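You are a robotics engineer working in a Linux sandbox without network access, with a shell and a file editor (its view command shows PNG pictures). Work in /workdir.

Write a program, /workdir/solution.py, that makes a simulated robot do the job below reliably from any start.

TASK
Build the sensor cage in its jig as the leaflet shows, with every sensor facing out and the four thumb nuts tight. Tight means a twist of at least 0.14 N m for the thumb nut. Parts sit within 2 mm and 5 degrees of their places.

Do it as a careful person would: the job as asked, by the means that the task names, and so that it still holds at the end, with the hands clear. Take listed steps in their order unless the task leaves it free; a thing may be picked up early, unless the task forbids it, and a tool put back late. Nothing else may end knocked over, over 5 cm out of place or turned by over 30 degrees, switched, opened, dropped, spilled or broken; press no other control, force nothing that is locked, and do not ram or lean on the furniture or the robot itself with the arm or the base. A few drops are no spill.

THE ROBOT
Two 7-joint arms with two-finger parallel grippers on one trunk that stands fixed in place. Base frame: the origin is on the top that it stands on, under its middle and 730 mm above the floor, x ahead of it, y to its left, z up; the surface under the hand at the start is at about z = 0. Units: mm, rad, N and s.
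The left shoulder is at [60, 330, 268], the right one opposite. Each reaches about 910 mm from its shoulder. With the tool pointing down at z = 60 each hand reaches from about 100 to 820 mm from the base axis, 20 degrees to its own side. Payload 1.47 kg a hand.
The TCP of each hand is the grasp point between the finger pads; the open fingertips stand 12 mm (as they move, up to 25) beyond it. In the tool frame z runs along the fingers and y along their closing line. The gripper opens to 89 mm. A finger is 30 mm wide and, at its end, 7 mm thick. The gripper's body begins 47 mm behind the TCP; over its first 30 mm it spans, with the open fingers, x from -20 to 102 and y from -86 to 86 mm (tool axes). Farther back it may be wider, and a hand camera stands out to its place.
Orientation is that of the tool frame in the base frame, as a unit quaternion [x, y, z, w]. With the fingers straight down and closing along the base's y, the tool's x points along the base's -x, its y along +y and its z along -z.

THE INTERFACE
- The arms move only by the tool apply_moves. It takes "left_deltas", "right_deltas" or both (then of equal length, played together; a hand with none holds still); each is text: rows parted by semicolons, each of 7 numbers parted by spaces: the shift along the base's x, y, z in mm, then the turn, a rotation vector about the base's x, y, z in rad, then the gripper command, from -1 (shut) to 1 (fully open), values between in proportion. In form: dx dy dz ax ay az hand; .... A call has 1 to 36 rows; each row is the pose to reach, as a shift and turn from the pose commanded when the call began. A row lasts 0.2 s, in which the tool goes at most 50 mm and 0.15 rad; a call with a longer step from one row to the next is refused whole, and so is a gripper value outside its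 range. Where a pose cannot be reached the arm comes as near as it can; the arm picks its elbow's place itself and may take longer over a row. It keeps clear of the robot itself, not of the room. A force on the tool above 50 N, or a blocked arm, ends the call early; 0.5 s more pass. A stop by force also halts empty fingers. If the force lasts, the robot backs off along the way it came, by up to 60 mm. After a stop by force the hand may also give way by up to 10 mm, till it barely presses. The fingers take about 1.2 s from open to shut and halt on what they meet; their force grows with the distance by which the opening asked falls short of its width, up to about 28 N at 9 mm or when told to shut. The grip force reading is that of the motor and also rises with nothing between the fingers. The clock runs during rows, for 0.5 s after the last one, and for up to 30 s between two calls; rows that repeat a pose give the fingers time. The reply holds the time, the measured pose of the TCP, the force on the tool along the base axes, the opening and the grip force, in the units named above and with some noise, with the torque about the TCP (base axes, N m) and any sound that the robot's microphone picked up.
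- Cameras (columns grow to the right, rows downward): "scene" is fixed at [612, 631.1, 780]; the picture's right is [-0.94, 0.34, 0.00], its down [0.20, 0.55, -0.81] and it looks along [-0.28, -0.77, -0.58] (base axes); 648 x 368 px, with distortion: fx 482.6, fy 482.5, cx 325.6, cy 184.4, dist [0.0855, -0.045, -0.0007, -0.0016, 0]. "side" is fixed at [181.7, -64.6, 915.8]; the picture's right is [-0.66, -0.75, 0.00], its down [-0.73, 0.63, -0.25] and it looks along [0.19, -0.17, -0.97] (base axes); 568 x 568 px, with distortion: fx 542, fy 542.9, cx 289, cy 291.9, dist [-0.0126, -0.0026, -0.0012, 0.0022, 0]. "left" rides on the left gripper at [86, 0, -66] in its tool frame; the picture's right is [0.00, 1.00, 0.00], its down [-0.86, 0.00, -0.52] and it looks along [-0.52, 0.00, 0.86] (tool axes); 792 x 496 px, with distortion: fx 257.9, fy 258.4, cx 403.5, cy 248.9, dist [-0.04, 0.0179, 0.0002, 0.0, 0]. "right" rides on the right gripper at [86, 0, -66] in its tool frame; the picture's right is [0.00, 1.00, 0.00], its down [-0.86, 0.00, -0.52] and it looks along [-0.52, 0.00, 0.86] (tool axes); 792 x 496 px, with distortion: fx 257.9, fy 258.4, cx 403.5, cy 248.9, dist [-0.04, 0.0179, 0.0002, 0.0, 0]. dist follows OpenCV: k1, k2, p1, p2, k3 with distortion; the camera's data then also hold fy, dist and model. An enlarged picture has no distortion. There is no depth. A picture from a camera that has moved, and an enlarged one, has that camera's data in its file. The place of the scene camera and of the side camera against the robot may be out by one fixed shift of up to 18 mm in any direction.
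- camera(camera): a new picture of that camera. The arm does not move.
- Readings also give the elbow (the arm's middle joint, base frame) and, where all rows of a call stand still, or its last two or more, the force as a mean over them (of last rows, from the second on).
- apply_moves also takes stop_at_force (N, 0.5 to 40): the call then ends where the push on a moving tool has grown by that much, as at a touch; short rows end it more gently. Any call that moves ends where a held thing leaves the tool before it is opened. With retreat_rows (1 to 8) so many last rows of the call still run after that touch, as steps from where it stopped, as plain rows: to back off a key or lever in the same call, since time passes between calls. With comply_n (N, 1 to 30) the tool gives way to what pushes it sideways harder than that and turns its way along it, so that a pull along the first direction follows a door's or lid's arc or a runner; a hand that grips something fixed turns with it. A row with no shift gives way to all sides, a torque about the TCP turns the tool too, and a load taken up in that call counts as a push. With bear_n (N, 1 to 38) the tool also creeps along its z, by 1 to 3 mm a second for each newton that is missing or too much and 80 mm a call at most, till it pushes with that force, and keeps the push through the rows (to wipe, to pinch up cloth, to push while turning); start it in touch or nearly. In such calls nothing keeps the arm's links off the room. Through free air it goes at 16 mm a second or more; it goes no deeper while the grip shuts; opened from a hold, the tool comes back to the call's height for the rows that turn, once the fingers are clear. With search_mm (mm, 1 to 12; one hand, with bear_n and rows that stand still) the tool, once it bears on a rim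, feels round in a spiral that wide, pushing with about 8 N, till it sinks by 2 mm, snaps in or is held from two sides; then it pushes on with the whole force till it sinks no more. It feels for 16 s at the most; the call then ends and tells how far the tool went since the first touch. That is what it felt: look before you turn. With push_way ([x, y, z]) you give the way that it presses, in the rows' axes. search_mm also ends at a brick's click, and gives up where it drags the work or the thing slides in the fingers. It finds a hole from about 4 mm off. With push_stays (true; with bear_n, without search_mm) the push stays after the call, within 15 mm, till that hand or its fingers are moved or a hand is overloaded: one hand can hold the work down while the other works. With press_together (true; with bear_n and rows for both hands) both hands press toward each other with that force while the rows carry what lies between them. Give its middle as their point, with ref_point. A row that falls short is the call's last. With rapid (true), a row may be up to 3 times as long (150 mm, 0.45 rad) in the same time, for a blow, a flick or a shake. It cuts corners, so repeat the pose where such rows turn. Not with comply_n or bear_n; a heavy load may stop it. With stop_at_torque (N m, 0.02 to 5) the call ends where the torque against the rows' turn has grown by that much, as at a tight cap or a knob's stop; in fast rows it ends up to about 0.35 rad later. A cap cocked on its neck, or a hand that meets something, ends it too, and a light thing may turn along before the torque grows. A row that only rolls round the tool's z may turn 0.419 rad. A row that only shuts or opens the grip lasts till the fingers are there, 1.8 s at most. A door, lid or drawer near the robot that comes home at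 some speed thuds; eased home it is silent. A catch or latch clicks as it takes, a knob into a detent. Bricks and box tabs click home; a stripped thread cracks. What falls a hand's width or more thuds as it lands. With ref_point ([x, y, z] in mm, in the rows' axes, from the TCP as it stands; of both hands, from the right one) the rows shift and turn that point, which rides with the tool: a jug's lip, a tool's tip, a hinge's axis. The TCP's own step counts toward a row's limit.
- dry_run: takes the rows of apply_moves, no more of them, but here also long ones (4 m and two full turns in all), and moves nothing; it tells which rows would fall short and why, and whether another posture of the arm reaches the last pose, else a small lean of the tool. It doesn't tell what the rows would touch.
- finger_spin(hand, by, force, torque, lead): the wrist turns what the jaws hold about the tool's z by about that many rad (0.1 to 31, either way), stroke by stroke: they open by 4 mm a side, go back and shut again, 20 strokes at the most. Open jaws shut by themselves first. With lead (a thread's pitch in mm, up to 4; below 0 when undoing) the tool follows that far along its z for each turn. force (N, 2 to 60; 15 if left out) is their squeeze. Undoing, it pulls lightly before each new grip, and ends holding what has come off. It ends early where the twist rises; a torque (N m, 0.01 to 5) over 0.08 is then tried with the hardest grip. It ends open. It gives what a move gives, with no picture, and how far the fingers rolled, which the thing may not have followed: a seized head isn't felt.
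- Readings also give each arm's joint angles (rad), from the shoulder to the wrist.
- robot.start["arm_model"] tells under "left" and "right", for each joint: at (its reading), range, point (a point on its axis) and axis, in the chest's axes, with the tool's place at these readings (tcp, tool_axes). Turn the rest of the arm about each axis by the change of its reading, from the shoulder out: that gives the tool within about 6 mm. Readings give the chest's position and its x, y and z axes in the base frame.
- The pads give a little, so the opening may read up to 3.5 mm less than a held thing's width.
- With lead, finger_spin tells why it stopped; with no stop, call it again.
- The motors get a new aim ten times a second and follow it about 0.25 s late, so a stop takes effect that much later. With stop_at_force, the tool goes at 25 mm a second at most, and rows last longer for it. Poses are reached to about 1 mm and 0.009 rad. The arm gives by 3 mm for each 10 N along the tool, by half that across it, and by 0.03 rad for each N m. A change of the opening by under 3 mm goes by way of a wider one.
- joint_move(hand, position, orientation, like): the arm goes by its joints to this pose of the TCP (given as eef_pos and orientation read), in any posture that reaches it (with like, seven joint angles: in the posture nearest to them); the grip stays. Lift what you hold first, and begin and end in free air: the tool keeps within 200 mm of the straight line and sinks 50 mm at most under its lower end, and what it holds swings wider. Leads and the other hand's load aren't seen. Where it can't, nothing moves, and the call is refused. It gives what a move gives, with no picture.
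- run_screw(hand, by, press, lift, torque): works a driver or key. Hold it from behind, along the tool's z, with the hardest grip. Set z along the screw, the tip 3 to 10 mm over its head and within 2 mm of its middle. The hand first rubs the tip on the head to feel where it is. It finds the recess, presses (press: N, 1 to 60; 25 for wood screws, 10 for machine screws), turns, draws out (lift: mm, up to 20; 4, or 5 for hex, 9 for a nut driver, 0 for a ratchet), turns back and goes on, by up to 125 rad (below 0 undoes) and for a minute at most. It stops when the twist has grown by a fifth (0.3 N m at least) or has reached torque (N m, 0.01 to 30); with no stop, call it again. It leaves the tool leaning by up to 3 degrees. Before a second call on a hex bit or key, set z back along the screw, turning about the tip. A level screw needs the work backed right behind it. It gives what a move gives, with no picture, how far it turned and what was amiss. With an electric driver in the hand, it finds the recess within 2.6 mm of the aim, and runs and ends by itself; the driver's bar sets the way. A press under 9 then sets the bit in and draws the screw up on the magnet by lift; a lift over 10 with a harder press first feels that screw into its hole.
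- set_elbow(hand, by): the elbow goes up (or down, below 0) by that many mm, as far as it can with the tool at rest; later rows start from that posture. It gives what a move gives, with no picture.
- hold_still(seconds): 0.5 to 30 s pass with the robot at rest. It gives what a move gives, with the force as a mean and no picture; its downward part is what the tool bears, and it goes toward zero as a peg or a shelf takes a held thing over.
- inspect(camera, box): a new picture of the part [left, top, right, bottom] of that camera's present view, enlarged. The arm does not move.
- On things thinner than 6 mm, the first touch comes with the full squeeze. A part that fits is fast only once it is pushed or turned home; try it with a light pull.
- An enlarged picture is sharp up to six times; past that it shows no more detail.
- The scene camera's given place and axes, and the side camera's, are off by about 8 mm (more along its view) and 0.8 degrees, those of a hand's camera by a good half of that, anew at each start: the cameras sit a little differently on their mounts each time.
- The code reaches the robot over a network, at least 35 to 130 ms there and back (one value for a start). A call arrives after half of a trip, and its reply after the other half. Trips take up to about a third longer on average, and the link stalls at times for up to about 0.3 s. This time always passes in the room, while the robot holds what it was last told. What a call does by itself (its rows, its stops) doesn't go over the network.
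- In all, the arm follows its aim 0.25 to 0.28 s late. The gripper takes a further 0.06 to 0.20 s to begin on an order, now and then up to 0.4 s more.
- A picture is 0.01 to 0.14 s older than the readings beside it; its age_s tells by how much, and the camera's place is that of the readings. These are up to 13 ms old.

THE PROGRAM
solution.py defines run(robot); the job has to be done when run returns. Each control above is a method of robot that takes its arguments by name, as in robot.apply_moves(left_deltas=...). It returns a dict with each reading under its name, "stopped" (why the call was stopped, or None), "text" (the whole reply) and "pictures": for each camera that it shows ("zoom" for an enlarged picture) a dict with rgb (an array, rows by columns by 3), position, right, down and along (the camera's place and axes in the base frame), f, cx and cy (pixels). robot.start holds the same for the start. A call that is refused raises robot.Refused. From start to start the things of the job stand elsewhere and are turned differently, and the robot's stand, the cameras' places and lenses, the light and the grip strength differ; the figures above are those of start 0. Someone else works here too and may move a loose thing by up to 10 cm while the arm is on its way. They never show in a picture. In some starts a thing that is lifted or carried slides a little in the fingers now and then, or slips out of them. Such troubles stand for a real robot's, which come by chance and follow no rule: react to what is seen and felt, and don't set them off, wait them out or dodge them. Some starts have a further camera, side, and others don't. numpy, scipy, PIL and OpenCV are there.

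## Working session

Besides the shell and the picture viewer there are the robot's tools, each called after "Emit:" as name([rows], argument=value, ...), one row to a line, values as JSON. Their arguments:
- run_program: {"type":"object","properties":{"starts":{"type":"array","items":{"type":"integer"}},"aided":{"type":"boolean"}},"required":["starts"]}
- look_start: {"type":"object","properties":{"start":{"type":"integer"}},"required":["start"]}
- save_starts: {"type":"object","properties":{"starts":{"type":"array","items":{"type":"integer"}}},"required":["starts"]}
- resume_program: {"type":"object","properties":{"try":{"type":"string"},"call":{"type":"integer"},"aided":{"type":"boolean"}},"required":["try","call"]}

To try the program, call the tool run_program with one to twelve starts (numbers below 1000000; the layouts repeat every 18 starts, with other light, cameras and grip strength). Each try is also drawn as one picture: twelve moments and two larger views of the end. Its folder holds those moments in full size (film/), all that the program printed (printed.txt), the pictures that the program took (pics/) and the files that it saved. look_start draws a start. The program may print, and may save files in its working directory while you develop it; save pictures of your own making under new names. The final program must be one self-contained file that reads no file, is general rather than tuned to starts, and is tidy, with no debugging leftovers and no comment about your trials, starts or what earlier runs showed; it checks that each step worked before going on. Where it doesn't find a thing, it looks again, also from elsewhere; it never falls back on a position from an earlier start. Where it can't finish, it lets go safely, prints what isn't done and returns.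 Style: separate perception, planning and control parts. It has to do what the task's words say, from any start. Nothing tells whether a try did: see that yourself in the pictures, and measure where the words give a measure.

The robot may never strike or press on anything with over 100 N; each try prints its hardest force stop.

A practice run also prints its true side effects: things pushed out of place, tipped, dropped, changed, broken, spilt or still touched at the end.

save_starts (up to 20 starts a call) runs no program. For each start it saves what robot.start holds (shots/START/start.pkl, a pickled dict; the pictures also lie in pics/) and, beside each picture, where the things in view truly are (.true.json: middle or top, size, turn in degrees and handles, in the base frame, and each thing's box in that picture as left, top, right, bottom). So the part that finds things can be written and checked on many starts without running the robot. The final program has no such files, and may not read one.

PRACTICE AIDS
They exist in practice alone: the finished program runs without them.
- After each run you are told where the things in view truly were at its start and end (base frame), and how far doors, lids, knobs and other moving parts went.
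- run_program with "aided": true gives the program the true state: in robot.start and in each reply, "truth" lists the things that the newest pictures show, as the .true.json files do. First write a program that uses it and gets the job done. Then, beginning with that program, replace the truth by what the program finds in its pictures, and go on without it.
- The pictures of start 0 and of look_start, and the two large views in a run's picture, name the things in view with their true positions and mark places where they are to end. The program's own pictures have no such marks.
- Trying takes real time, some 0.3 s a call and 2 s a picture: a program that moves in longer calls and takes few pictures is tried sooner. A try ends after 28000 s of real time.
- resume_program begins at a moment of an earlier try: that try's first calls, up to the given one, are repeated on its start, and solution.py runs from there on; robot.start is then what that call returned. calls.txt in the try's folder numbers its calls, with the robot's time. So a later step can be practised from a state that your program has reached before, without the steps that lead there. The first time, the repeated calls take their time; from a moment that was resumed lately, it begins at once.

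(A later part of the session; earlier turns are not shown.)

```bash
cd /workdir/dev; wc -l src/*.py; cat src/a_geometry.py src/b_parts.py
```

```text
  210 src/a_geometry.py
  108 src/b_parts.py
  241 src/c_perception.py
  228 src/d_search.py
  164 src/e_kinds.py
   73 src/f_kinematics.py
  267 src/g_planner.py
  100 src/h_control.py
  245 src/i_task.py
 1636 total
"""Builds the sensor cage in its jig: posts, sensor panels, slip ring panel, thumb nuts.

Lengths are in mm, angles in rad, forces in N; poses are 4 x 4 matrices in the base frame.
"""
import contextlib
import functools
import itertools
import math
from typing import NamedTuple

import cv2
import numpy as np
from scipy import ndimage
from scipy.optimize import least_squares
from scipy.spatial.transform import Rotation

QUARTER = math.pi / 2
X, Y, Z = np.eye(3)


class Trouble(Exception):
    """A step did not work out."""


# ======================================================================================
# Geometry
# ======================================================================================

def pose(position=(0, 0, 0), rotvec=(0, 0, 0)):
    T = np.eye(4)
    T[:3, :3] = cv2.Rodrigues(np.array(rotvec, float))[0]
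    T[:3, 3] = position
    return T


def upright(x, y, z=0.0, yaw=0.0):
    return pose((x, y, z), (0, 0, yaw))


def turn_about(point, rotvec):
    T = pose(rotvec=rotvec)
    T[:3, 3] = point - T[:3, :3] @ point
    return T


def inverse(T):
    Q = np.eye(4)
    Q[:3, :3] = T[:3, :3].T
    Q[:3, 3] = -T[:3, :3].T @ T[:3, 3]
    return Q


def apply(T, points):
    return np.asarray(points, float) @ T[:3, :3].T + T[:3, 3]


def raised(T, height):
    return pose((0, 0, height)) @ T


def rotvec_of(R):
    return Rotation.from_matrix(R[:3, :3]).as_rotvec()


def aligning(a, b):
    """The least turn that takes the direction a to the direction b, as a rotation vector."""
    axis = np.cross(a, b)
    return unit(axis) * math.atan2(np.linalg.norm(axis), np.dot(a, b))


def yaw_of(T):
    return math.atan2(T[1, 0], T[0, 0])


def tilt_of(T):
    return math.acos(min(1.0, abs(T[2, 2])))


def wrap(angle, period=2 * math.pi):
    return (angle + period / 2) % period - period / 2


def unit(v):
    return v / (np.linalg.norm(v, axis=-1, keepdims=True) + 1e-12)


def first(items):
    return items[0]


def gap(A, B):
    """Distance between two poses as seen from above."""
    return float(np.linalg.norm(A[:2, 3] - B[:2, 3]))


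# How a solid looks. OPEN is the background, HIDES a thing that only covers others.
OPEN, DARK, LIGHT, HIDES = range(4)


class Solid:
    """A convex body spanned by two rings of corners."""

    def __init__(self, lower, upper, tone=LIGHT):
        lower, upper = np.asarray(lower, float), np.asarray(upper, float)
        self.lower, self.upper, self.tone = lower, upper, tone
        lower_next, upper_next = np.roll(lower, -1, 0), np.roll(upper, -1, 0)
        pairs = ((lower, lower_next), (upper, upper_next), (lower, upper))
        self.edges = np.concatenate([np.stack(pair, 1) for pair in pairs])
        self.centre = (lower.mean(0) + upper.mean(0)) / 2
        self.radius = np.linalg.norm(np.vstack([lower, upper]) - self.centre, axis=1).max()
        normals = unit(np.vstack([np.cross(upper_next - lower, lower_next - upper),
                                  np.cross(lower, lower_next).sum(0),
                                  np.cross(upper, upper_next).sum(0)]))
        on_faces = np.vstack([lower, lower[:1], upper[:1]])
        self.normals = normals * np.sign(((on_faces - self.centre) * normals).sum(1))[:, None]
        self.offsets = (self.normals * on_faces).sum(1)

    def moved(self, T, tone=None):
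        return Solid(apply(T, self.lower), apply(T, self.upper), tone or self.tone)

    def distance(self, points):
        return (points @ self.normals.T - self.offsets).max(-1)

    def hit(self, eye, rays):
        """How far each ray from the eye goes before it meets this body."""
        depth = np.full(len(rays), np.inf)
        towards = self.centre - eye
        near = np.flatnonzero(towards @ towards - (rays @ towards) ** 2 <= self.radius ** 2)
        slope = rays[near] @ self.normals.T
        slope[np.abs(slope) < 1e-9] = 1e-9
        t = (self.offsets - self.normals @ eye) / slope
        enter = np.where(slope < 0, t, -np.inf).max(1)
        leave = np.where(slope > 0, t, np.inf).min(1)
        depth[near] = np.where((enter < leave) & (enter > 0), enter, np.inf)
        return depth


def prism(corners, z0, z1, tone=LIGHT):
    return Solid([(x, y, z0) for x, y in corners], [(x, y, z1) for x, y in corners], tone)


def box(x0, x1, y0, y1, z0, z1, tone=LIGHT):
    return prism([(x0, y0), (x1, y0), (x1, y1), (x0, y1)], z0, z1, tone)


def circle(radius, x=0.0, y=0.0, sides=24):
    angles = np.arange(sides) * 2 * math.pi / sides
    return np.c_[x + radius * np.cos(angles), y + radius * np.sin(angles)]


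def cone(x, y, z0, z1, r0, r1, tone=LIGHT, sides=24):
    return Solid(np.c_[circle(r0, x, y, sides), np.full(sides, z0)],
                 np.c_[circle(r1, x, y, sides), np.full(sides, z1)], tone)


def band(inner, outer, z0, z1, tone=LIGHT):
    """The ring between two polygons with equally many corners, in convex pieces."""
    return [prism([inner[k - 1], outer[k - 1], outer[k], inner[k]], z0, z1, tone)
            for k in range(len(inner))]


def placed(solids, T, tone=None):
    return [solid.moved(T, tone) for solid in solids]


def fourfold(solids):
    return [solid for k in range(4) for solid in placed(solids, upright(0, 0, 0, k * QUARTER))]


class Shape:
    """Solids, with points spread along their edges."""

    def __init__(self, solids, spacing):
        self.solids = solids
        edges = np.concatenate([solid.edges for solid in solids if solid.tone != HIDES])
        spans = edges[:, 1] - edges[:, 0]
        counts = np.maximum(1, np.round(np.linalg.norm(spans, axis=1) / spacing)).astype(int)
        edge = np.repeat(np.arange(len(edges)), counts)
        share = np.concatenate([(np.arange(n) + 0.5) / n for n in counts])
        self.points = edges[edge, 0] + spans[edge] * share[:, None]
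        self.tangents = unit(spans[edge])

    def outline(self, at, eye, others=()):
        """The edge points where the eye sees the tone change, with the shape at the pose `at`.

        Gives their numbers, the way across each edge in the shape's frame, and the sign with
        which the brightness changes that way (0 where that is not known).
        """
        own_eye = apply(inverse(at), eye)
        tones = np.array([solid.tone for solid in (*self.solids, *others)] + [OPEN])

        def look(points):
            """The tone seen towards each point, and how far behind the point it lies."""
            rays = unit(points - own_eye)
            depths = np.array([solid.hit(own_eye, rays) for solid in self.solids]
                              + [solid.hit(eye, rays @ at[:3, :3].T) for solid in others]
                              + [np.full(len(rays), 1e6)])
            tone, behind = tones[depths.argmin(0)], depths.min(0) - np.linalg.norm(points - own_eye, axis=1)
            return np.where((tone == HIDES) & (behind > 3), OPEN, tone), behind

        across = unit(np.cross(self.tangents, self.points - own_eye))
        before, behind_before = look(self.points - 0.01 * across)
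        after, behind_after = look(self.points + 0.01 * across)
        in_front = np.minimum(behind_before, behind_after) > -0.3
        seen = np.flatnonzero(in_front & (before != after) & (before != HIDES) & (after != HIDES))
        points, step = self.points[seen], 0.5 * across[seen]
        seen = seen[(look(points - step)[0] == before[seen]) & (look(points + step)[0] == after[seen])]
        return seen, across[seen], (before[seen] == DARK) * 1 - (after[seen] == DARK) * 1


# ======================================================================================
# The parts and the hand. A part's origin is in the middle of its underside.
# ======================================================================================

BOLT_AT = 44.0          # from the middle of the jig, along both of its axes
SOCKET_FLOOR = 10.5     # heights above the bench
SOCKET_TOP = 15.5
BOLT_TOP = 95.7
BOARD_TOP = 8.0
RACK_FLOOR = 6.0
RACK_TOP = 20.0
RACK_PITCH = 36.0
POST_WIDTH, POST_HEIGHT = 15.0, 76.0
PANEL_WIDTH, PANEL_HEIGHT, PANEL_THICKNESS = 78.6, 70.0, 2.0
LID_WIDTH, LID_THICKNESS = 106.0, 2.0      # the lid is the slip ring panel
HUB_WIDTH, HUB_TOP, LID_HEIGHT = 22.0, 30.0, 34.5
NUT_WIDTH, NUT_HEIGHT = 19.3, 12.0
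THREAD_PITCH = 0.8


def jig_solids():
    z = SOCKET_FLOOR
    section = [(7.9, z), (10.85, z), (10.85, z + 4.15), (9.9, z + 4.9), (7.9, z + 4.0)]
    wall = Solid([(u, -u, h) for u, h in section], [(u, u, h) for u, h in section], DARK)
    bolt = [cone(0, 0, z, BOLT_TOP - 1, 2.45, 2.45, sides=16),
            cone(0, 0, BOLT_TOP - 1, BOLT_TOP, 2.45, 1.45, sides=16)]
    return fourfold(placed(fourfold([wall]) + bolt, upright(BOLT_AT, BOLT_AT)))


def post_solids():
    """Four legs about a core; the slots between them and the bore look darker."""
    def leg(half, z):
        return [(x, y, z) for x, y in ((1.35, 1.35), (half, 1.35), (half, half - 0.4), (half - 0.4, half), (1.35, half))]

    half, top = POST_WIDTH / 2, POST_HEIGHT
    quarter = [Solid(leg(half - 0.4, 0), leg(half, 0.4)), Solid(leg(half, 0.4), leg(half, top - 0.4)),
               Solid(leg(half, top - 0.4), leg(half - 0.4, top)),
               box(half - 0.2, half + 0.02, -1.35, 1.35, 3, top - 3, DARK)]
    bore = [cone(0, 0, z - 0.02, z + 0.02, 2.75, 2.75, DARK, 16) for z in (0, top)]
    return fourfold(quarter) + [box(-4.05, 4.05, -4.05, 4.05, 0, top)] + bore


def panel_solids():
    """The plate spans x and z. Room is left for the sensor on either face."""
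    w, h, t = PANEL_WIDTH / 2, PANEL_HEIGHT / 2, PANEL_THICKNESS / 2
    flat = []
    for u, v in itertools.product((-1, 1), repeat=2):
        for corners in ([(0, h - 7.5), (w, h - 7.5), (w, h - 2.3), (w - 2.3, h), (0, h)],
                        [(w - 8, 0), (w, 0), (w, h - 7), (w - 8, h - 7)],
                        [(14.7, 8.5), (w - 6, h - 8.6), (w - 9.6, h - 5), (11.5, 12)],
                        [(0, 0), (14.7, 0), (14.7, 8.5), (11.5, 12), (0, 12)]):
            flat.append(prism(np.array(corners) * (u, v), -t, t))
    flat.append(box(-12.6, 12.6, -8.8, 8.8, -t - 5, t + 5, HIDES))
    return placed(flat, pose((0, 0, h), (QUARTER, 0, 0)))


def lid_solids():
    w, t = LID_WIDTH / 2, LID_THICKNESS
    hole = circle(3.1, BOLT_AT, BOLT_AT, 16)
    ways = hole - BOLT_AT
    pad = BOLT_AT + (w - BOLT_AT) * ways / np.abs(ways).max(1, keepdims=True)
    spoke = prism([(11, 13), (13, 11), (36, 34), (34, 36)], 0, t)
    quarter = [box(41, w, -35.1, 35.1, 0, t), spoke, *band(hole, pad, 0, t)]
    return fourfold(quarter) + [cone(0, 0, t, 4.5, 22, 22, DARK, 36),
                                cone(0, 0, 4.5, HUB_TOP, HUB_WIDTH / 2, HUB_WIDTH / 2, DARK),
                                cone(0, 0, HUB_TOP, LID_HEIGHT, 3.9, 3.9, LIGHT, 16)]


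def nut_solids():
    return [cone(0, 0, 0, 3, 5.5, 5.5), cone(0, 0, 3, NUT_HEIGHT, NUT_WIDTH / 2, NUT_WIDTH / 2)]


JIG = Shape(jig_solids(), 2.0)
JIG_STAND_IN = [box(-66, 66, -66, 66, 0, 9), *fourfold([cone(BOLT_AT, BOLT_AT, 9, BOLT_TOP, 2.5, 2.5, sides=6)])]
POST = Shape(post_solids(), 1.2)
PANEL = Shape(panel_solids(), 2.0)
LID = Shape(lid_solids(), 2.5)
NUT = Shape(nut_solids(), 1.2)

FINGER_REACH = 25.0     # from the TCP to the fingertips at narrow openings
PAD_WIDTH = 31.0
CAMERA_ON_TOOL = np.array([[0, -0.8562, -0.5166, 86.3],
                           [1, 0, 0, 0],
                           [0, -0.5166, 0.8562, -66.6],
                           [0, 0, 0, 1]])


def finger_reach(opening):
    return math.sqrt(55 ** 2 - (opening / 2 - 9) ** 2) - 30


def finger_solids(opening, tone=HIDES):
    """Pads, finger backs and knuckles in the tool frame."""
    half, tip = opening / 2, finger_reach(opening)
    finger = [box(-PAD_WIDTH / 2, PAD_WIDTH / 2, half, half + 7.5, tip - 48, tip, tone),
              box(-9, 9, half, half + 12, tip - 50, tip - 8, tone),
              Solid([(x, y, tip - 40) for x, y in ((-16, half), (16, half), (16, half + 19), (-16, half + 19))],
                    [(x, y, -75) for x, y in ((-16, 0), (16, 0), (16, 66), (-16, 66))], tone)]
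    return finger + placed(finger, upright(0, 0, 0, math.pi))


def palm_solids():
    """Gripper body, hand camera and flange in the tool frame."""
    return [box(-22, 22, -52, 52, -80, -47), cone(0, 0, -160, -77, 54, 54, sides=8),
            box(60, 102, -22, 22, -110, -47), box(-64, -30, -25, 25, -126, -86),
            cone(0, 0, -290, -160, 46, 46, sides=8)]
```

```bash
cd /workdir/dev; cat src/c_perception.py
```

```text
# ======================================================================================
# Perception: pictures, and fitting shapes to the edges in them
# ======================================================================================

class View:
    """A picture from the hand camera. `mount` corrects the camera pose that came with it."""

    def __init__(self, picture, opening, mount):
        self.rgb = np.ascontiguousarray(picture['rgb'])
        self.size = np.array(self.rgb.shape[1::-1])
        self.focal = np.array([picture['f'], picture.get('fy', picture['f'])])
        self.centre = np.array([picture['cx'], picture['cy']])
        self.distortion = picture.get('dist')
        u, _, vt = np.linalg.svd(np.column_stack([picture[k] for k in ('right', 'down', 'along')]))
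        self.given = pose(picture['position'])
        self.given[:3, :3] = u @ vt
        self.tool = self.given @ inverse(CAMERA_ON_TOOL)
        self.fingers = placed(finger_solids(opening), self.tool)
        self.mount = mount
        self.tones = cv2.GaussianBlur(np.sqrt(self.rgb.astype(np.float32) + 8), (0, 0), 0.7)

    @property
    def camera(self):
        return self.given @ self.mount

    def pixels(self, points):
        """Where points given in the camera's frame appear."""
        xy = points[..., :2] / np.maximum(points[..., 2:], 1e-3)
        if self.distortion is not None:
            k1, k2, p1, p2, k3 = self.distortion
            x, y = xy[..., 0], xy[..., 1]
            r2 = np.minimum(x * x + y * y, 5.0)
            gain = 1 + r2 * (k1 + r2 * (k2 + r2 * k3))
            xy = np.stack([x * gain + 2 * p1 * x * y + p2 * (r2 + 2 * x * x),
                           y * gain + p1 * (r2 + 2 * y * y) + 2 * p2 * x * y], -1)
        return xy * self.focal.astype(xy.dtype) + self.centre.astype(xy.dtype)

    def project(self, points):
        return self.pixels(apply(inverse(self.camera), points))

    def open_to_view(self):
        """Mask of the pixels that the hand itself does not cover."""
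        mask = np.ones(self.rgb.shape[:2], np.uint8)
        for solid in self.fingers + placed(palm_solids()[:1], self.tool):
            corners = self.project(solid.edges[:, 0])
            cv2.fillConvexPoly(mask, cv2.convexHull(np.clip(corners, -9e3, 9e3).astype(np.int32)), 0)
        return cv2.erode(mask, np.ones((15, 15), np.uint8))


class Eye:
    """The camera on a hand."""

    def __init__(self, robot, hand):
        self.robot, self.hand, self.mount = robot, hand, np.eye(4)
        self.lens = View(robot.start['pictures'][hand.name], hand.opening, self.mount)

    def wide(self):
        picture = self.robot.camera(camera=self.hand.name)['pictures'][self.hand.name]
        return View(picture, self.hand.opening, self.mount)

    def close(self, points):
        """An enlarged picture that takes in these points."""
        pixels = self.lens.pixels(apply(inverse(self.hand.pose @ CAMERA_ON_TOOL @ self.mount), points))
        size = self.lens.size
        low, high = np.clip(pixels.min(0), 0, size), np.clip(pixels.max(0), 0, size)
        half = size * np.clip(((high - low) / size).max(), 1 / 5, 1) / 2
        middle = np.clip((low + high) / 2, half, size - half)
        frame = [int(v) for v in (*(middle - half), *(middle + half))]
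        picture = self.robot.inspect(camera=self.hand.name, box=frame)['pictures']['zoom']
        return View(picture, self.hand.opening, self.mount)


def sample(image, pixels, border=cv2.BORDER_REPLICATE):
    pixels = pixels.astype(np.float32)
    return cv2.remap(image, pixels[..., 0], pixels[..., 1], cv2.INTER_LINEAR, borderMode=border)


class EdgeMatch:
    """For each outline point of a shape, the best edge in a view within `reach` mm."""

    def __init__(self, view, shape, at, camera, reach, scenery):
        seen, across, sign = shape.outline(at, camera[:3, 3], [*view.fingers, *scenery])
        in_camera = inverse(camera) @ at
        points = apply(in_camera, shape.points[seen])
        pixels = view.pixels(points)
        inside = (points[:, 2] > 10) & (pixels > 4).all(1) & (pixels < view.size - 5).all(1)
        seen, across, sign, pixels = seen[inside], across[inside], sign[inside], pixels[inside]
        self.view, self.points = view, shape.points[seen]

        def shift(way):
            return (view.pixels(apply(in_camera, self.points + 0.1 * way)) - pixels) * 10

        along = unit(shift(shape.tangents[seen]))
        normals = np.c_[-along[:, 1], along[:, 0]]
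        per_mm = (shift(across) * normals).sum(1)
        self.normals, self.per_mm = normals * np.sign(per_mm)[:, None], np.abs(per_mm) + 1e-6
        self.found, self.weights = pixels, np.zeros(len(seen))
        if len(seen):
            self._scan(along, sign, np.maximum(reach * self.per_mm, 2.0)[:, None])

    def _scan(self, along, sign, span):
        count = int(min(span.max(), 90)) + 2
        steps = np.arange(-count, count + 1)
        lines = self.found[:, None] + steps[:, None] * self.normals[:, None]
        profile = sum(sample(self.view.tones, lines + k * along[:, None]) for k in (-2, 0, 2)) / 3
        slope = (profile[:, 2:] - profile[:, :-2]) / 2
        slope = np.where(sign[:, None] != 0, sign[:, None] * slope.mean(2), np.sqrt((slope ** 2).mean(2)))
        steps, middle = steps[2:-2], slope[:, 1:-1]
        peaks = (middle >= slope[:, :-2]) & (middle > slope[:, 2:]) & (np.abs(steps) <= span)
        merit = np.where(peaks, middle, 0) * np.exp(-0.7 * (steps / span) ** 2)
        row, best = np.arange(len(merit)), merit.argmax(1)
        a, b, c = (slope[row, best + k] for k in range(3))
        offsets = steps[best] + np.clip(0.5 * (a - c) / np.minimum(a - 2 * b + c, -1e-6), -0.5, 0.5)
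        self.found = self.found + offsets[:, None] * self.normals
        self.weights = np.where(merit[row, best] > 0, np.clip((b - 0.06) / 0.25, 0, 1), 0)

    def misfit(self, at, camera):
        """Distances in mm between the outline and the edges found."""
        pixels = self.view.pixels(apply(inverse(camera) @ at, self.points))
        return ((pixels - self.found) * self.normals).sum(1) / self.per_mm


def adjust(views, shape, poses, spread, reaches, scenery=()):
    """Finds the values for which the shape lies on its edges.

    poses(values, view) gives the poses of the shape and of the camera. The values start at
    zero, and `spread` tells how far each is expected to be off. Gives them, and the share
    of the outline that lies on an edge in the end.
    """
    spread = np.asarray(spread, float)
    values, free = np.zeros(len(spread)), np.flatnonzero(spread)
    support = 0.0
    for reach in reaches:
        matches = [EdgeMatch(view, shape, *poses(values, view), reach, scenery) for view in views]

        def misfit(trial):
            return np.concatenate([match.misfit(*poses(trial, match.view)) for match in matches])

        strength = np.concatenate([match.weights for match in matches])
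        if len(strength) < 12:
            return values, 0.0
        errors = misfit(values)
        jacobian = np.column_stack([misfit(values + 1e-3 * np.diag(spread)[k]) - errors for k in free]) * 1e3
        scale, step = max(reach / 3, 0.1), np.zeros(len(free))
        for _ in range(8):
            weights = strength / (1 + ((errors + jacobian @ step) / scale) ** 2) ** 2 / (0.3 + 2 * scale) ** 2
            step = -np.linalg.solve(jacobian.T @ (jacobian * weights[:, None]) + np.eye(len(free)),
                                    jacobian.T @ (weights * errors) + values[free] / spread[free])
        values[free] += step * spread[free]
        tolerance = np.maximum(0.3, 0.8 / np.concatenate([match.per_mm for match in matches]))
        support = float(np.mean((strength > 0.1) & (np.abs(errors + jacobian @ step) < tolerance)))
    return values, support


def fit(views, shape, guess, spread, reaches, scenery=(), frame=None):
    """The pose of a part near `guess`, and the share of its outline that bears it out.

    `spread` is for shifts along and turns about the axes of `frame`, or else the part's own.
    """
    frame = guess if frame is None else frame

    def moved(values):
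        return frame @ pose(values[:3], values[3:]) @ inverse(frame) @ guess

    values, support = adjust(views, shape, lambda values, view: (moved(values), view.camera),
                             spread, reaches, scenery)
    return moved(values), support


def scan(views, shape, guess, spread, scenery=()):
    """(score, pose) of the outline that meets the most contrast, within `spread` of the guess.

    Poses are tried at random, at first all over and then ever closer round the best ones.
    """
    middle = shape.points.mean(0)
    lever = np.r_[np.ones(3), np.sqrt((np.cross(np.eye(3)[:, None], shape.points - middle) ** 2).sum(2).mean(1))]
    outlines = []
    for view in views:
        seen, across, sign = shape.outline(guess, view.camera[:3, 3], [*view.fingers, *scenery])
        pixels = view.project(apply(guess, shape.points[seen]))
        inside = np.flatnonzero(((pixels > 0) & (pixels < view.size)).all(1))
        chosen = inside[::len(inside) * len(views) // 300 + 1]
        if len(chosen):
            ways = np.stack([across[chosen], shape.tangents[seen[chosen]]])
            outlines.append((view, shape.points[seen[chosen]] - middle, ways, sign[chosen]))

    def evidence(trials, step):
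        total, count = np.zeros(len(trials)), 20
        turned = Rotation.from_rotvec(trials[:, 3:]).as_matrix()
        for view, points, ways, sign in outlines:
            frame = inverse(view.camera) @ guess @ pose(middle)
            probes = (points + np.multiply.outer((-step, step), ways)).reshape(-1, 3).astype(np.float32)
            local = probes @ (frame[:3, :3] @ turned).astype(np.float32).transpose(0, 2, 1)
            local += apply(frame, trials[:, None, :3])
            before, after = np.split(sample(view.tones, view.pixels(local)), 2, axis=1)
            over, along = np.split(after - before, 2, axis=1)
            third = np.full(3, 1 / 3, np.float32)
            over = np.where(sign != 0, sign * (over @ third), np.abs(over) @ third)
            total += (np.clip(over, -1, 1) - np.clip(np.abs(along) @ third, 0, 1)).sum(1)
            count += len(points)
        return total / count

    random, spread = np.random.default_rng(0), np.asarray(spread, float)
    trials = random.uniform(-1, 1, (int(min(3000, 60 + 2 * np.prod(1 + spread * lever / 1.6))), 6)) * spread
    for step, keep in ((1.6, 40), (1.4, 30), (1.2, 20), (1.0, 12), (0.8, 8), (0.7, 6)):
        best = trials[np.argsort(-evidence(trials, step))[:keep]]
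        near = np.repeat(best, 8, 0) + random.normal(size=(8 * len(best), 6)) * np.minimum(spread / 2, (step - 0.4) / lever)
        trials = np.vstack([best, near])
    scores = evidence(trials, step)
    values = trials[scores.argmax()]
    return float(scores.max()), guess @ pose(middle + values[:3], values[3:]) @ pose(-middle)


def calibrate(views, jig, mount, reaches, sightings=()):
    """Refines the pose of the jig and the camera's mount together.

    Sightings, the jig as each view alone shows it, first bring both roughly into line.
    """
    spread = np.array([6, 6, 0.03] + [5] * 3 + [0.01] * 3)

    def split(values):
        return jig @ upright(values[0], values[1], 0, values[2]), mount @ pose(values[3:6], values[6:])

    def poses(values, view):
        new_jig, new_mount = split(values)
        return new_jig, view.given @ new_mount

    def disagreement(values):
        sockets = np.c_[rectangle(BOLT_AT, BOLT_AT), np.full(4, SOCKET_FLOOR + 2.5)]
        errors = [values / spread]
        for view, sighting in zip(views, sightings):
            at, camera = poses(values, view)
            errors += list(view.pixels(apply(inverse(camera) @ at, sockets)) - view.project(apply(sighting, sockets)))
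        return np.concatenate(errors)

    if sightings:
        jig, mount = split(least_squares(disagreement, np.zeros(9), x_scale=spread, loss='soft_l1').x)
    values, support = adjust(views, JIG, poses, spread, reaches)
    return *split(values), support
```

```bash
cd /workdir/dev; cat src/d_search.py src/e_kinds.py
```

```text
# ======================================================================================
# Perception: searching the bench
# ======================================================================================

class TopView:
    """Views redrawn on level planes over a piece of the bench; rows run along y."""

    def __init__(self, views, low, high, cell):
        self.views, self.low, self.cell = views, np.array(low, float), cell
        self.x, self.y = np.meshgrid(np.arange(low[0], high[0], cell), np.arange(low[1], high[1], cell))
        self.masks = [view.open_to_view().astype(np.float32) for view in views]

    def layers(self, height, feature):
        """Per view: feature(picture redrawn at that height), and how much it counts there."""
        points = np.dstack([self.x, self.y, np.full(self.x.shape, height)])
        for view, mask in zip(self.views, self.masks):
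            local = apply(inverse(view.camera), points)
            pixels = view.pixels(local)
            steepness = (view.camera[2, 3] - height) / np.linalg.norm(local, axis=2)
            weight = sample(mask, pixels, cv2.BORDER_CONSTANT) * (local[..., 2] > 20) * steepness ** 2
            weight = cv2.erode(weight.astype(np.float32), np.ones((5, 5), np.uint8))
            yield feature(sample(view.rgb, pixels).astype(np.float32)), weight

    def mean(self, height, feature):
        total, count = 0.0, 0.05
        for values, weight in self.layers(height, feature):
            total, count = total + values * weight, count + weight
        return total / count

    def stencil(self, polygons, yaw, radius):
        """A kernel that averages over polygons (even-odd rule) turned by yaw."""
        half, fine = math.ceil(radius / self.cell), 4
        image = np.zeros(((2 * half + 1) * fine,) * 2, np.uint8)
        turn = upright(0, 0, 0, yaw)[:2, :2]
        cv2.fillPoly(image, [np.round(((np.asarray(p) @ turn.T / self.cell + half + 0.5) * fine - 0.5) * 16)
                             .astype(np.int32) for p in polygons], 1, shift=4)
        kernel = cv2.resize(image.astype(np.float32), (2 * half + 1,) * 2, interpolation=cv2.INTER_AREA)
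        return kernel / kernel.sum()

    def average(self, image, polygons, yaw=0.0):
        radius = max(np.linalg.norm(polygon, axis=1).max() for polygon in polygons)
        return cv2.filter2D(image, -1, self.stencil(polygons, yaw, radius))

    def shifted(self, image, offset):
        """The image as found `offset` mm away from each cell."""
        move = np.c_[np.eye(2), -np.asarray(offset[:2]) / self.cell]
        return cv2.warpAffine(image, move, image.shape[::-1])

    def along_edges(self, field, segments, yaw):
        """How well a field of edge directions follows line segments turned by yaw, -1 to 1."""
        segments = np.asarray(segments, float) @ upright(0, 0, 0, yaw)[:2, :2].T / self.cell
        half = math.ceil(np.abs(segments).max()) + 3
        kernel, total = np.zeros((2 * half + 1,) * 2, np.complex64), 0
        for start, end in segments:
            way = complex(*(end - start))
            count = math.ceil(abs(way) * 3)
            cells = np.round(np.linspace(start, end, count) + half).astype(int)
            np.add.at(kernel, (cells[:, 1], cells[:, 0]), -(way / abs(way)) ** 2)
            total += count
        parts = [cv2.filter2D(np.ascontiguousarray(part(field)), -1, np.ascontiguousarray(part(kernel)))
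                 for part in (np.real, np.imag)]
        return sum(parts) / total

    def peaks(self, score_at, yaws, count, apart):
        """The best (score, x, y, yaw) of score_at(yaw), at least `apart` mm from each other."""
        best, best_yaw = np.full(self.x.shape, -np.inf), np.zeros(self.x.shape)
        for yaw in yaws:
            score = score_at(yaw)
            best_yaw[score > best] = yaw
            best = np.maximum(best, score)
        found = []
        for _ in range(count):
            at = np.unravel_index(best.argmax(), best.shape)
            found.append((float(best[at]), self.x[at], self.y[at], best_yaw[at]))
            best[np.hypot(self.x - self.x[at], self.y - self.y[at]) < apart] = -np.inf
        return found


def rectangle(half_x, half_y):
    return np.array([(-half_x, -half_y), (half_x, -half_y), (half_x, half_y), (-half_x, half_y)])


def sides_of(polygon):
    return [(polygon[k - 1], polygon[k]) for k in range(len(polygon))]


def brightness(rgb):
    return np.log(rgb.mean(2) + 10)


def yellowness(rgb):
    r, g, b = rgb.transpose(2, 0, 1)
    return np.clip((np.minimum(r, 1.3 * g) - b - 2 * np.maximum(0, g - r)) / (np.maximum(r, g) + 15), 0, 0.5) * 2


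def hue(rgb):
    logs = np.log(cv2.blur(rgb, (3, 3)) + 8)
    return logs - logs.mean(2, keepdims=True)


def edge_field(rgb):
    """Edge directions as complex numbers of doubled angle, their strength levelled off."""
    image = cv2.GaussianBlur(np.log(rgb + 15), (0, 0), 0.6)
    slope = cv2.Sobel(image, -1, 1, 0, scale=1 / 8) + 1j * cv2.Sobel(image, -1, 0, 1, scale=1 / 8)
    field = (slope ** 2).mean(2)
    return (field / (np.abs(field) + 0.03 ** 2)).astype(np.complex64)


def turns(period, step):
    return np.arange(0, period - 1e-6, math.radians(step))


def free_spots(top, jig, shoulder):
    """(cost, pose) of a few places on the bare bench that are roomy and easy to work at."""
    layers = list(top.layers(0, hue))
    round_jig = np.abs(np.hypot(top.x - jig[0, 3], top.y - jig[1, 3]) - 160) < 50
    colour = np.median(np.vstack([hues[round_jig & (weight > 0.2)] for hues, weight in layers]), 0)
    bare = [(np.linalg.norm(hues - colour, axis=2) < 0.45 * np.linalg.norm(colour)) & (weight > 0.05)
            for hues, weight in layers]
    room = ndimage.distance_transform_edt(np.sum(bare, 0) > 1) * top.cell
    reach, out = (np.hypot(top.x - x, top.y - y) for x, y in (shoulder[:2], jig[:2, 3]))
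    score = np.minimum(room, 60) - np.clip(250 - reach, 0, None) / 2 - np.abs(out - 150) / 6
    return [((60 - value) / 20, upright(x, y)) for value, x, y, _ in top.peaks(lambda yaw: score, [0], 3, 60)]


def search_jig(top):
    """Four dark square frames on a light ground."""
    image = top.mean(SOCKET_FLOOR + 2.5, lambda rgb: brightness(rgb) - cv2.blur(brightness(rgb), (31, 31)))

    def score_at(yaw):
        frame = top.average(image, [rectangle(11, 11), rectangle(7.5, 7.5)], yaw)
        inside = top.average(image, [rectangle(6, 6)], yaw)
        around = top.average(image, [rectangle(17, 17), rectangle(13, 13)], yaw)
        socket = np.minimum(inside + 0.1, around) - frame
        corners = apply(upright(0, 0, 0, yaw), np.c_[rectangle(BOLT_AT, BOLT_AT), np.zeros(4)])
        return np.min([top.shifted(socket, corner) for corner in corners], 0)

    return top.peaks(score_at, turns(QUARTER, 3), 2, 30)


def sight_jig(views, around, radius):
    """(view, pose of the jig) for the views that agree on where it is, the clearest first."""
    found = [(*peak, view) for view in views
             for peak in search_jig(TopView([view], around[:2] - radius, around[:2] + radius, 1.5)) if peak[0] > 0.1]
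    groups = [[peak for peak in found if math.hypot(peak[1] - x, peak[2] - y) < 25] for _, x, y, _, _ in found]
    group = max(groups, key=lambda group: sum(peak[0] for peak in group), default=[])
    return [(view, upright(x, y, 0, wrap(yaw, QUARTER))) for _, x, y, yaw, view in sorted(group, key=lambda peak: -peak[0])]


def search_posts(top, count):
    """Slim things that each view shows darker than what lies to both sides, at every height."""
    cells = np.dstack([top.x - top.low[0], top.y - top.low[1]]) / top.cell
    scores = []
    for height in np.linspace(BOARD_TOP + 8, BOARD_TOP + POST_HEIGHT - 6, 4):
        total, weights = 0.0, 0.05
        for view, (image, weight) in zip(top.views, top.layers(height, lambda rgb: cv2.blur(brightness(rgb), (3, 3)))):
            across = unit(np.dstack([view.camera[1, 3] - top.y, top.x - view.camera[0, 3]])) / top.cell
            a, b, c, d = (sample(image, cells + k * across) for k in (-14, -5, 5, 14))
            ridge = np.clip((np.minimum(a, d) - np.maximum(b, c)) / 0.6, 0, 1)
            dark = np.clip((cv2.blur(image, (41, 41)) - np.maximum(b, c)) / 0.6, 0, 1)
            total, weights = total + weight * (0.7 * ridge + 0.3 * dark), weights + weight
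        scores.append(total / weights)
    score = (np.min(scores, 0) + np.mean(scores, 0)) / 2
    return top.peaks(lambda yaw: score, [0], count, 30)


def search_lying_posts(top, height, count):
    """Bars along their x axis that have straight sides and are darker than what lies round them."""
    image, field = top.mean(height, brightness), top.mean(height, edge_field)
    long, wide = POST_HEIGHT / 2, POST_WIDTH / 2

    def score_at(yaw):
        inside = np.max([top.average(image, [rectangle(long / 2, wide - 2) + (x, 0)], yaw) for x in (-long / 2, long / 2)], 0)
        sides = [top.average(image, [rectangle(long, 2) + (0, y)], yaw) for y in (-wide - 4, wide + 4)]
        ends = [top.average(image, [rectangle(3, wide) + (x, 0)], yaw) for x in (-long - 7, long + 7)]
        contrast = np.clip(np.array([np.min(sides, 0), np.mean(sides, 0), np.mean(ends, 0)]) - inside, -0.3, 0.4).mean(0)
        return np.clip(contrast * 2.5, 0, 1) * top.along_edges(field, sides_of(rectangle(long, wide)), yaw)

    return top.peaks(score_at, turns(math.pi, 5), count, 12)


def search_flat_panels(top, height, count):
    """A frame with a cross in it."""
    field = top.mean(height, edge_field)
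    outer, inner = rectangle(PANEL_WIDTH / 2, PANEL_HEIGHT / 2), rectangle(31.3, 27.5)
    sides = sides_of(outer) + sides_of(inner)
    cross = [np.array(side) * mirror for mirror in itertools.product((-1, 1), repeat=2)
             for side in ([(14.7, 8.5), (31.3, 24.6)], [(11.5, 12), (27, 27.5)])]

    def score_at(yaw):
        scores = [top.along_edges(field, lines, yaw) for lines in (sides[::2], sides[1::2], cross)]
        return (np.min(scores, 0) + np.mean(scores, 0)) / 2

    return top.peaks(score_at, turns(math.pi, 4), count, 15)


def search_lid(top, count):
    """A square frame around a dark disc."""
    field = top.mean(LID_THICKNESS, edge_field)
    image = top.mean(4, lambda rgb: brightness(rgb) - cv2.blur(brightness(rgb), (61, 61)))
    disc = top.average(image, [circle(36), circle(27)]) - top.average(image, [circle(20), circle(8)])
    lines = sides_of(rectangle(LID_WIDTH / 2, LID_WIDTH / 2)) + sides_of(rectangle(41, 41)) + sides_of(circle(22))
    return top.peaks(lambda yaw: top.along_edges(field, lines, yaw) * np.clip(disc * 2, 0, 1),
                     turns(QUARTER, 2), count, 40)


def search_rack(top, count):
    """A plate with four rails that run along its x axis."""
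    low, high = top.mean(RACK_FLOOR - 2, edge_field), top.mean(RACK_FLOOR + PANEL_HEIGHT, edge_field)
    places = (np.arange(4) - 1.5) * RACK_PITCH
    plate = sides_of(rectangle(52, 70))
    tops = [((-38, y), (38, y)) for y in places]
    return top.peaks(lambda yaw: (top.along_edges(low, plate, yaw) + top.along_edges(high, tops, yaw)) / 2,
                     turns(math.pi, 2), count, 40)


def search_nuts(top, count):
    """Round yellow things, on the bench or on a board."""
    scores = []
    for foot in (0, BOARD_TOP):
        yellow = top.mean(foot + NUT_HEIGHT * 0.7, yellowness)
        blob = top.average(yellow, [circle(9), circle(3)]) - top.average(yellow, [circle(20), circle(14)])
        rim = top.along_edges(top.mean(foot + NUT_HEIGHT, edge_field), sides_of(circle(NUT_WIDTH / 2)), 0)
        scores.append(np.sqrt(np.clip(blob, 0, 1)) * rim)
    score = np.max(scores, 0)
    return top.peaks(lambda yaw: score, [0], count, 15)


# ======================================================================================
# The kinds of parts: how each is recognised, where it is held and where it belongs
# ======================================================================================

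class Pinch(NamedTuple):
    """A place to hold a part, in its own frame."""
    point: np.ndarray
    closing: np.ndarray
    width: float
    opening: float
    depth: float            # how far past the point the fingertips go, the floor permitting
    floor: float = 2.0      # how near they may come to what the part rests on
    cost: float = 0.0


def all_round(point, *sizes):
    return [Pinch(point, upright(0, 0, 0, yaw)[:3, 0], *sizes) for yaw in turns(math.pi, 22.5)]


def corners(jig, height):
    return [jig @ upright(0, 0, 0, k * QUARTER) @ upright(BOLT_AT, BOLT_AT, height) for k in range(4)]


def is_upright(part):
    return part[2, 2] > math.cos(0.1)


def straightened(part, point):
    """A part that all but stands upright, turned about a point of its own till it does."""
    if part[2, 2] < math.cos(0.06):
        return part
    return turn_about(apply(part, point), aligning(part[:3, 2], Z)) @ part


def squeezed(hold, pinch):
    """The pose in the tool's frame into which the shutting fingers push a part."""
    point, closing = apply(hold, pinch.point), hold[:3, :3] @ pinch.closing
    return pose(-point[1] * Y) @ turn_about(point, aligning(closing, np.sign(closing[1]) * Y)) @ hold


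class Kind:
    look_turn = 0.7     # the camera swings this far to both sides of a part to locate it
    slack = 12          # how far a guess may be off
    spread = (3, 3, 4, 0.02, 0.02, 0.1)
    stances = (Z,)      # the directions that point up when a part is set aside

    def bounds(self, part, margin=0.0):
        points = self.shape.points
        low, high = points.min(0) - margin, points.max(0) + margin
        return apply(part, list(itertools.product(*zip(low, high))))

    def middle(self, part):
        return self.bounds(part).mean(0)

    def variants(self, guess):
        return [guess]

    def seatings(self, seat):
        return [seat @ upright(0, 0, 0, k * QUARTER) for k in range(4)]

    def rests(self, spot):
        """Poses in which the part can be set down there."""
        for up in self.stances:
            stance = pose(rotvec=aligning(up, Z)) @ pose(-self.middle(np.eye(4)))
            stance = raised(stance, -apply(stance, self.shape.points)[:, 2].min())
            yield from (spot @ upright(0, 0, 0, yaw) @ stance for yaw in turns(2 * math.pi, 45))


class Post(Kind):
    name, shape = 'corner post', POST
    entry = BOLT_TOP - SOCKET_FLOOR
    stand_in = [box(-7.4, 7.4, -7.4, 7.4, 0, POST_HEIGHT, DARK)]
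    pinches = [Pinch(height * Z, closing, POST_WIDTH, 28, 15) for height in (45, 61) for closing in (X, Y)]
    stances = (Z, X, Y, -X, -Y)

    def guesses(self, top):
        return [upright(x, y, BOARD_TOP) for score, x, y, _ in search_posts(top, 8) if score > 0.25]

    def variants(self, guess):
        return [guess @ upright(0, 0, 0, yaw) for yaw in turns(QUARTER, 15)]

    def seats(self, jig):
        return corners(jig, SOCKET_FLOOR)


class Panel(Kind):
    """Once its sensor has been found, a panel's y axis points to that side."""

    name, shape = 'sensor panel', PANEL
    look_turn = 1.1
    spread = (2, 2, 1, 0.04, 0.01, 0.04)
    entry = SOCKET_FLOOR + POST_HEIGHT - SOCKET_TOP
    stand_in = [box(-39.3, 39.3, -1, 1, 0, PANEL_HEIGHT, HIDES)]
    pinches = ([Pinch(np.array((x, 0, z)), Y, PANEL_THICKNESS, 16, 8.5)
                for x, z in ((0, 61.5), (0, 8.5), (-30.8, 35), (30.8, 35))]
               + [Pinch(48 * Z, X, PANEL_WIDTH, 87, 5, -1.5, 6), Pinch(35 * Z, Z, PANEL_HEIGHT, 82, 5, -1.5, 6)])
    stances = (Y, -Y, *(unit(a + b) for a in (Y, -Y) for b in (X, -X, -Z)))

    def guesses(self, top):
        _, x, y, yaw = search_rack(top, 1)[0]
        return [upright(x, y, RACK_FLOOR, yaw) @ upright(0, (k - 1.5) * RACK_PITCH) for k in range(4)]

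    def variants(self, guess):
        return [guess @ pose(rotvec=(tilt, 0, yaw)) for tilt in (-0.035, 0, 0.035) for yaw in (-0.03, 0.03)]

    def seats(self, jig):
        return [jig @ upright(0, 0, 0, k * QUARTER) @ upright(0, BOLT_AT, SOCKET_TOP) for k in range(4)]

    def seatings(self, seat):
        return [seat]


class Lid(Kind):
    name, shape = 'slip ring panel', LID
    slack = 8
    spread = (3, 3, 2, 0.02, 0.02, 0.05)
    entry = BOLT_TOP - SOCKET_FLOOR - POST_HEIGHT
    stand_in = [box(-53, 53, -53, 53, 0, LID_THICKNESS, HIDES), cone(0, 0, 2, LID_HEIGHT, 11, 11, HIDES, 8)]
    pinches = all_round(19 * Z, HUB_WIDTH, 38, 11)

    def guesses(self, top):
        return [upright(x, y, 0, yaw) for score, x, y, yaw in search_lid(top, 2) if score > 0.15]

    def variants(self, guess):
        return [guess @ upright(0, 0, 0, yaw) for yaw in (-0.04, 0, 0.04)]

    def seats(self, jig):
        return [raised(jig, SOCKET_FLOOR + POST_HEIGHT)]


class Nut(Kind):
    name, shape = 'thumb nut', NUT
    slack = 7
    spread = (3, 3, 4, 0.06, 0.06, 0)
    entry = BOLT_TOP - SOCKET_FLOOR - POST_HEIGHT - LID_THICKNESS
    stand_in = [cone(0, 0, 0, NUT_HEIGHT, 9.6, 9.6, HIDES, 8)]
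    pinches = all_round(7.5 * Z, NUT_WIDTH, 29, 5)
    stances = (Z, X, Y, -X, -Y, unit(1e-6 * X - Z))

    def guesses(self, top):
        return [upright(x, y) for score, x, y, _ in search_nuts(top, 8) if score > 0.25]

    def variants(self, guess):
        return [guess] if guess[2, 3] else [guess, raised(guess, BOARD_TOP)]

    def seats(self, jig):
        return corners(jig, SOCKET_FLOOR + POST_HEIGHT + LID_THICKNESS)

    def seatings(self, seat):
        return [seat @ upright(0, 0, 0, yaw) for yaw in turns(2 * math.pi, 22.5)]


def sensor_evidence(views, panel):
    """Above zero where the middle of the panel's +y face is more speckled than that of the other."""
    x, z = np.meshgrid(np.arange(-11, 11, 0.3), np.arange(-6, 6, 0.6) + PANEL_HEIGHT / 2)
    total = 0.0
    for view in views:
        face = np.sign(apply(inverse(panel), view.camera[:3, 3])[1])
        points = apply(panel, np.dstack([x, np.full(x.shape, 2.0 * face), z]))
        patch = brightness(sample(view.rgb, view.project(points)).astype(np.float32))
        total += face * np.abs(patch - cv2.blur(patch, (15, 1))).mean()
    return total
```

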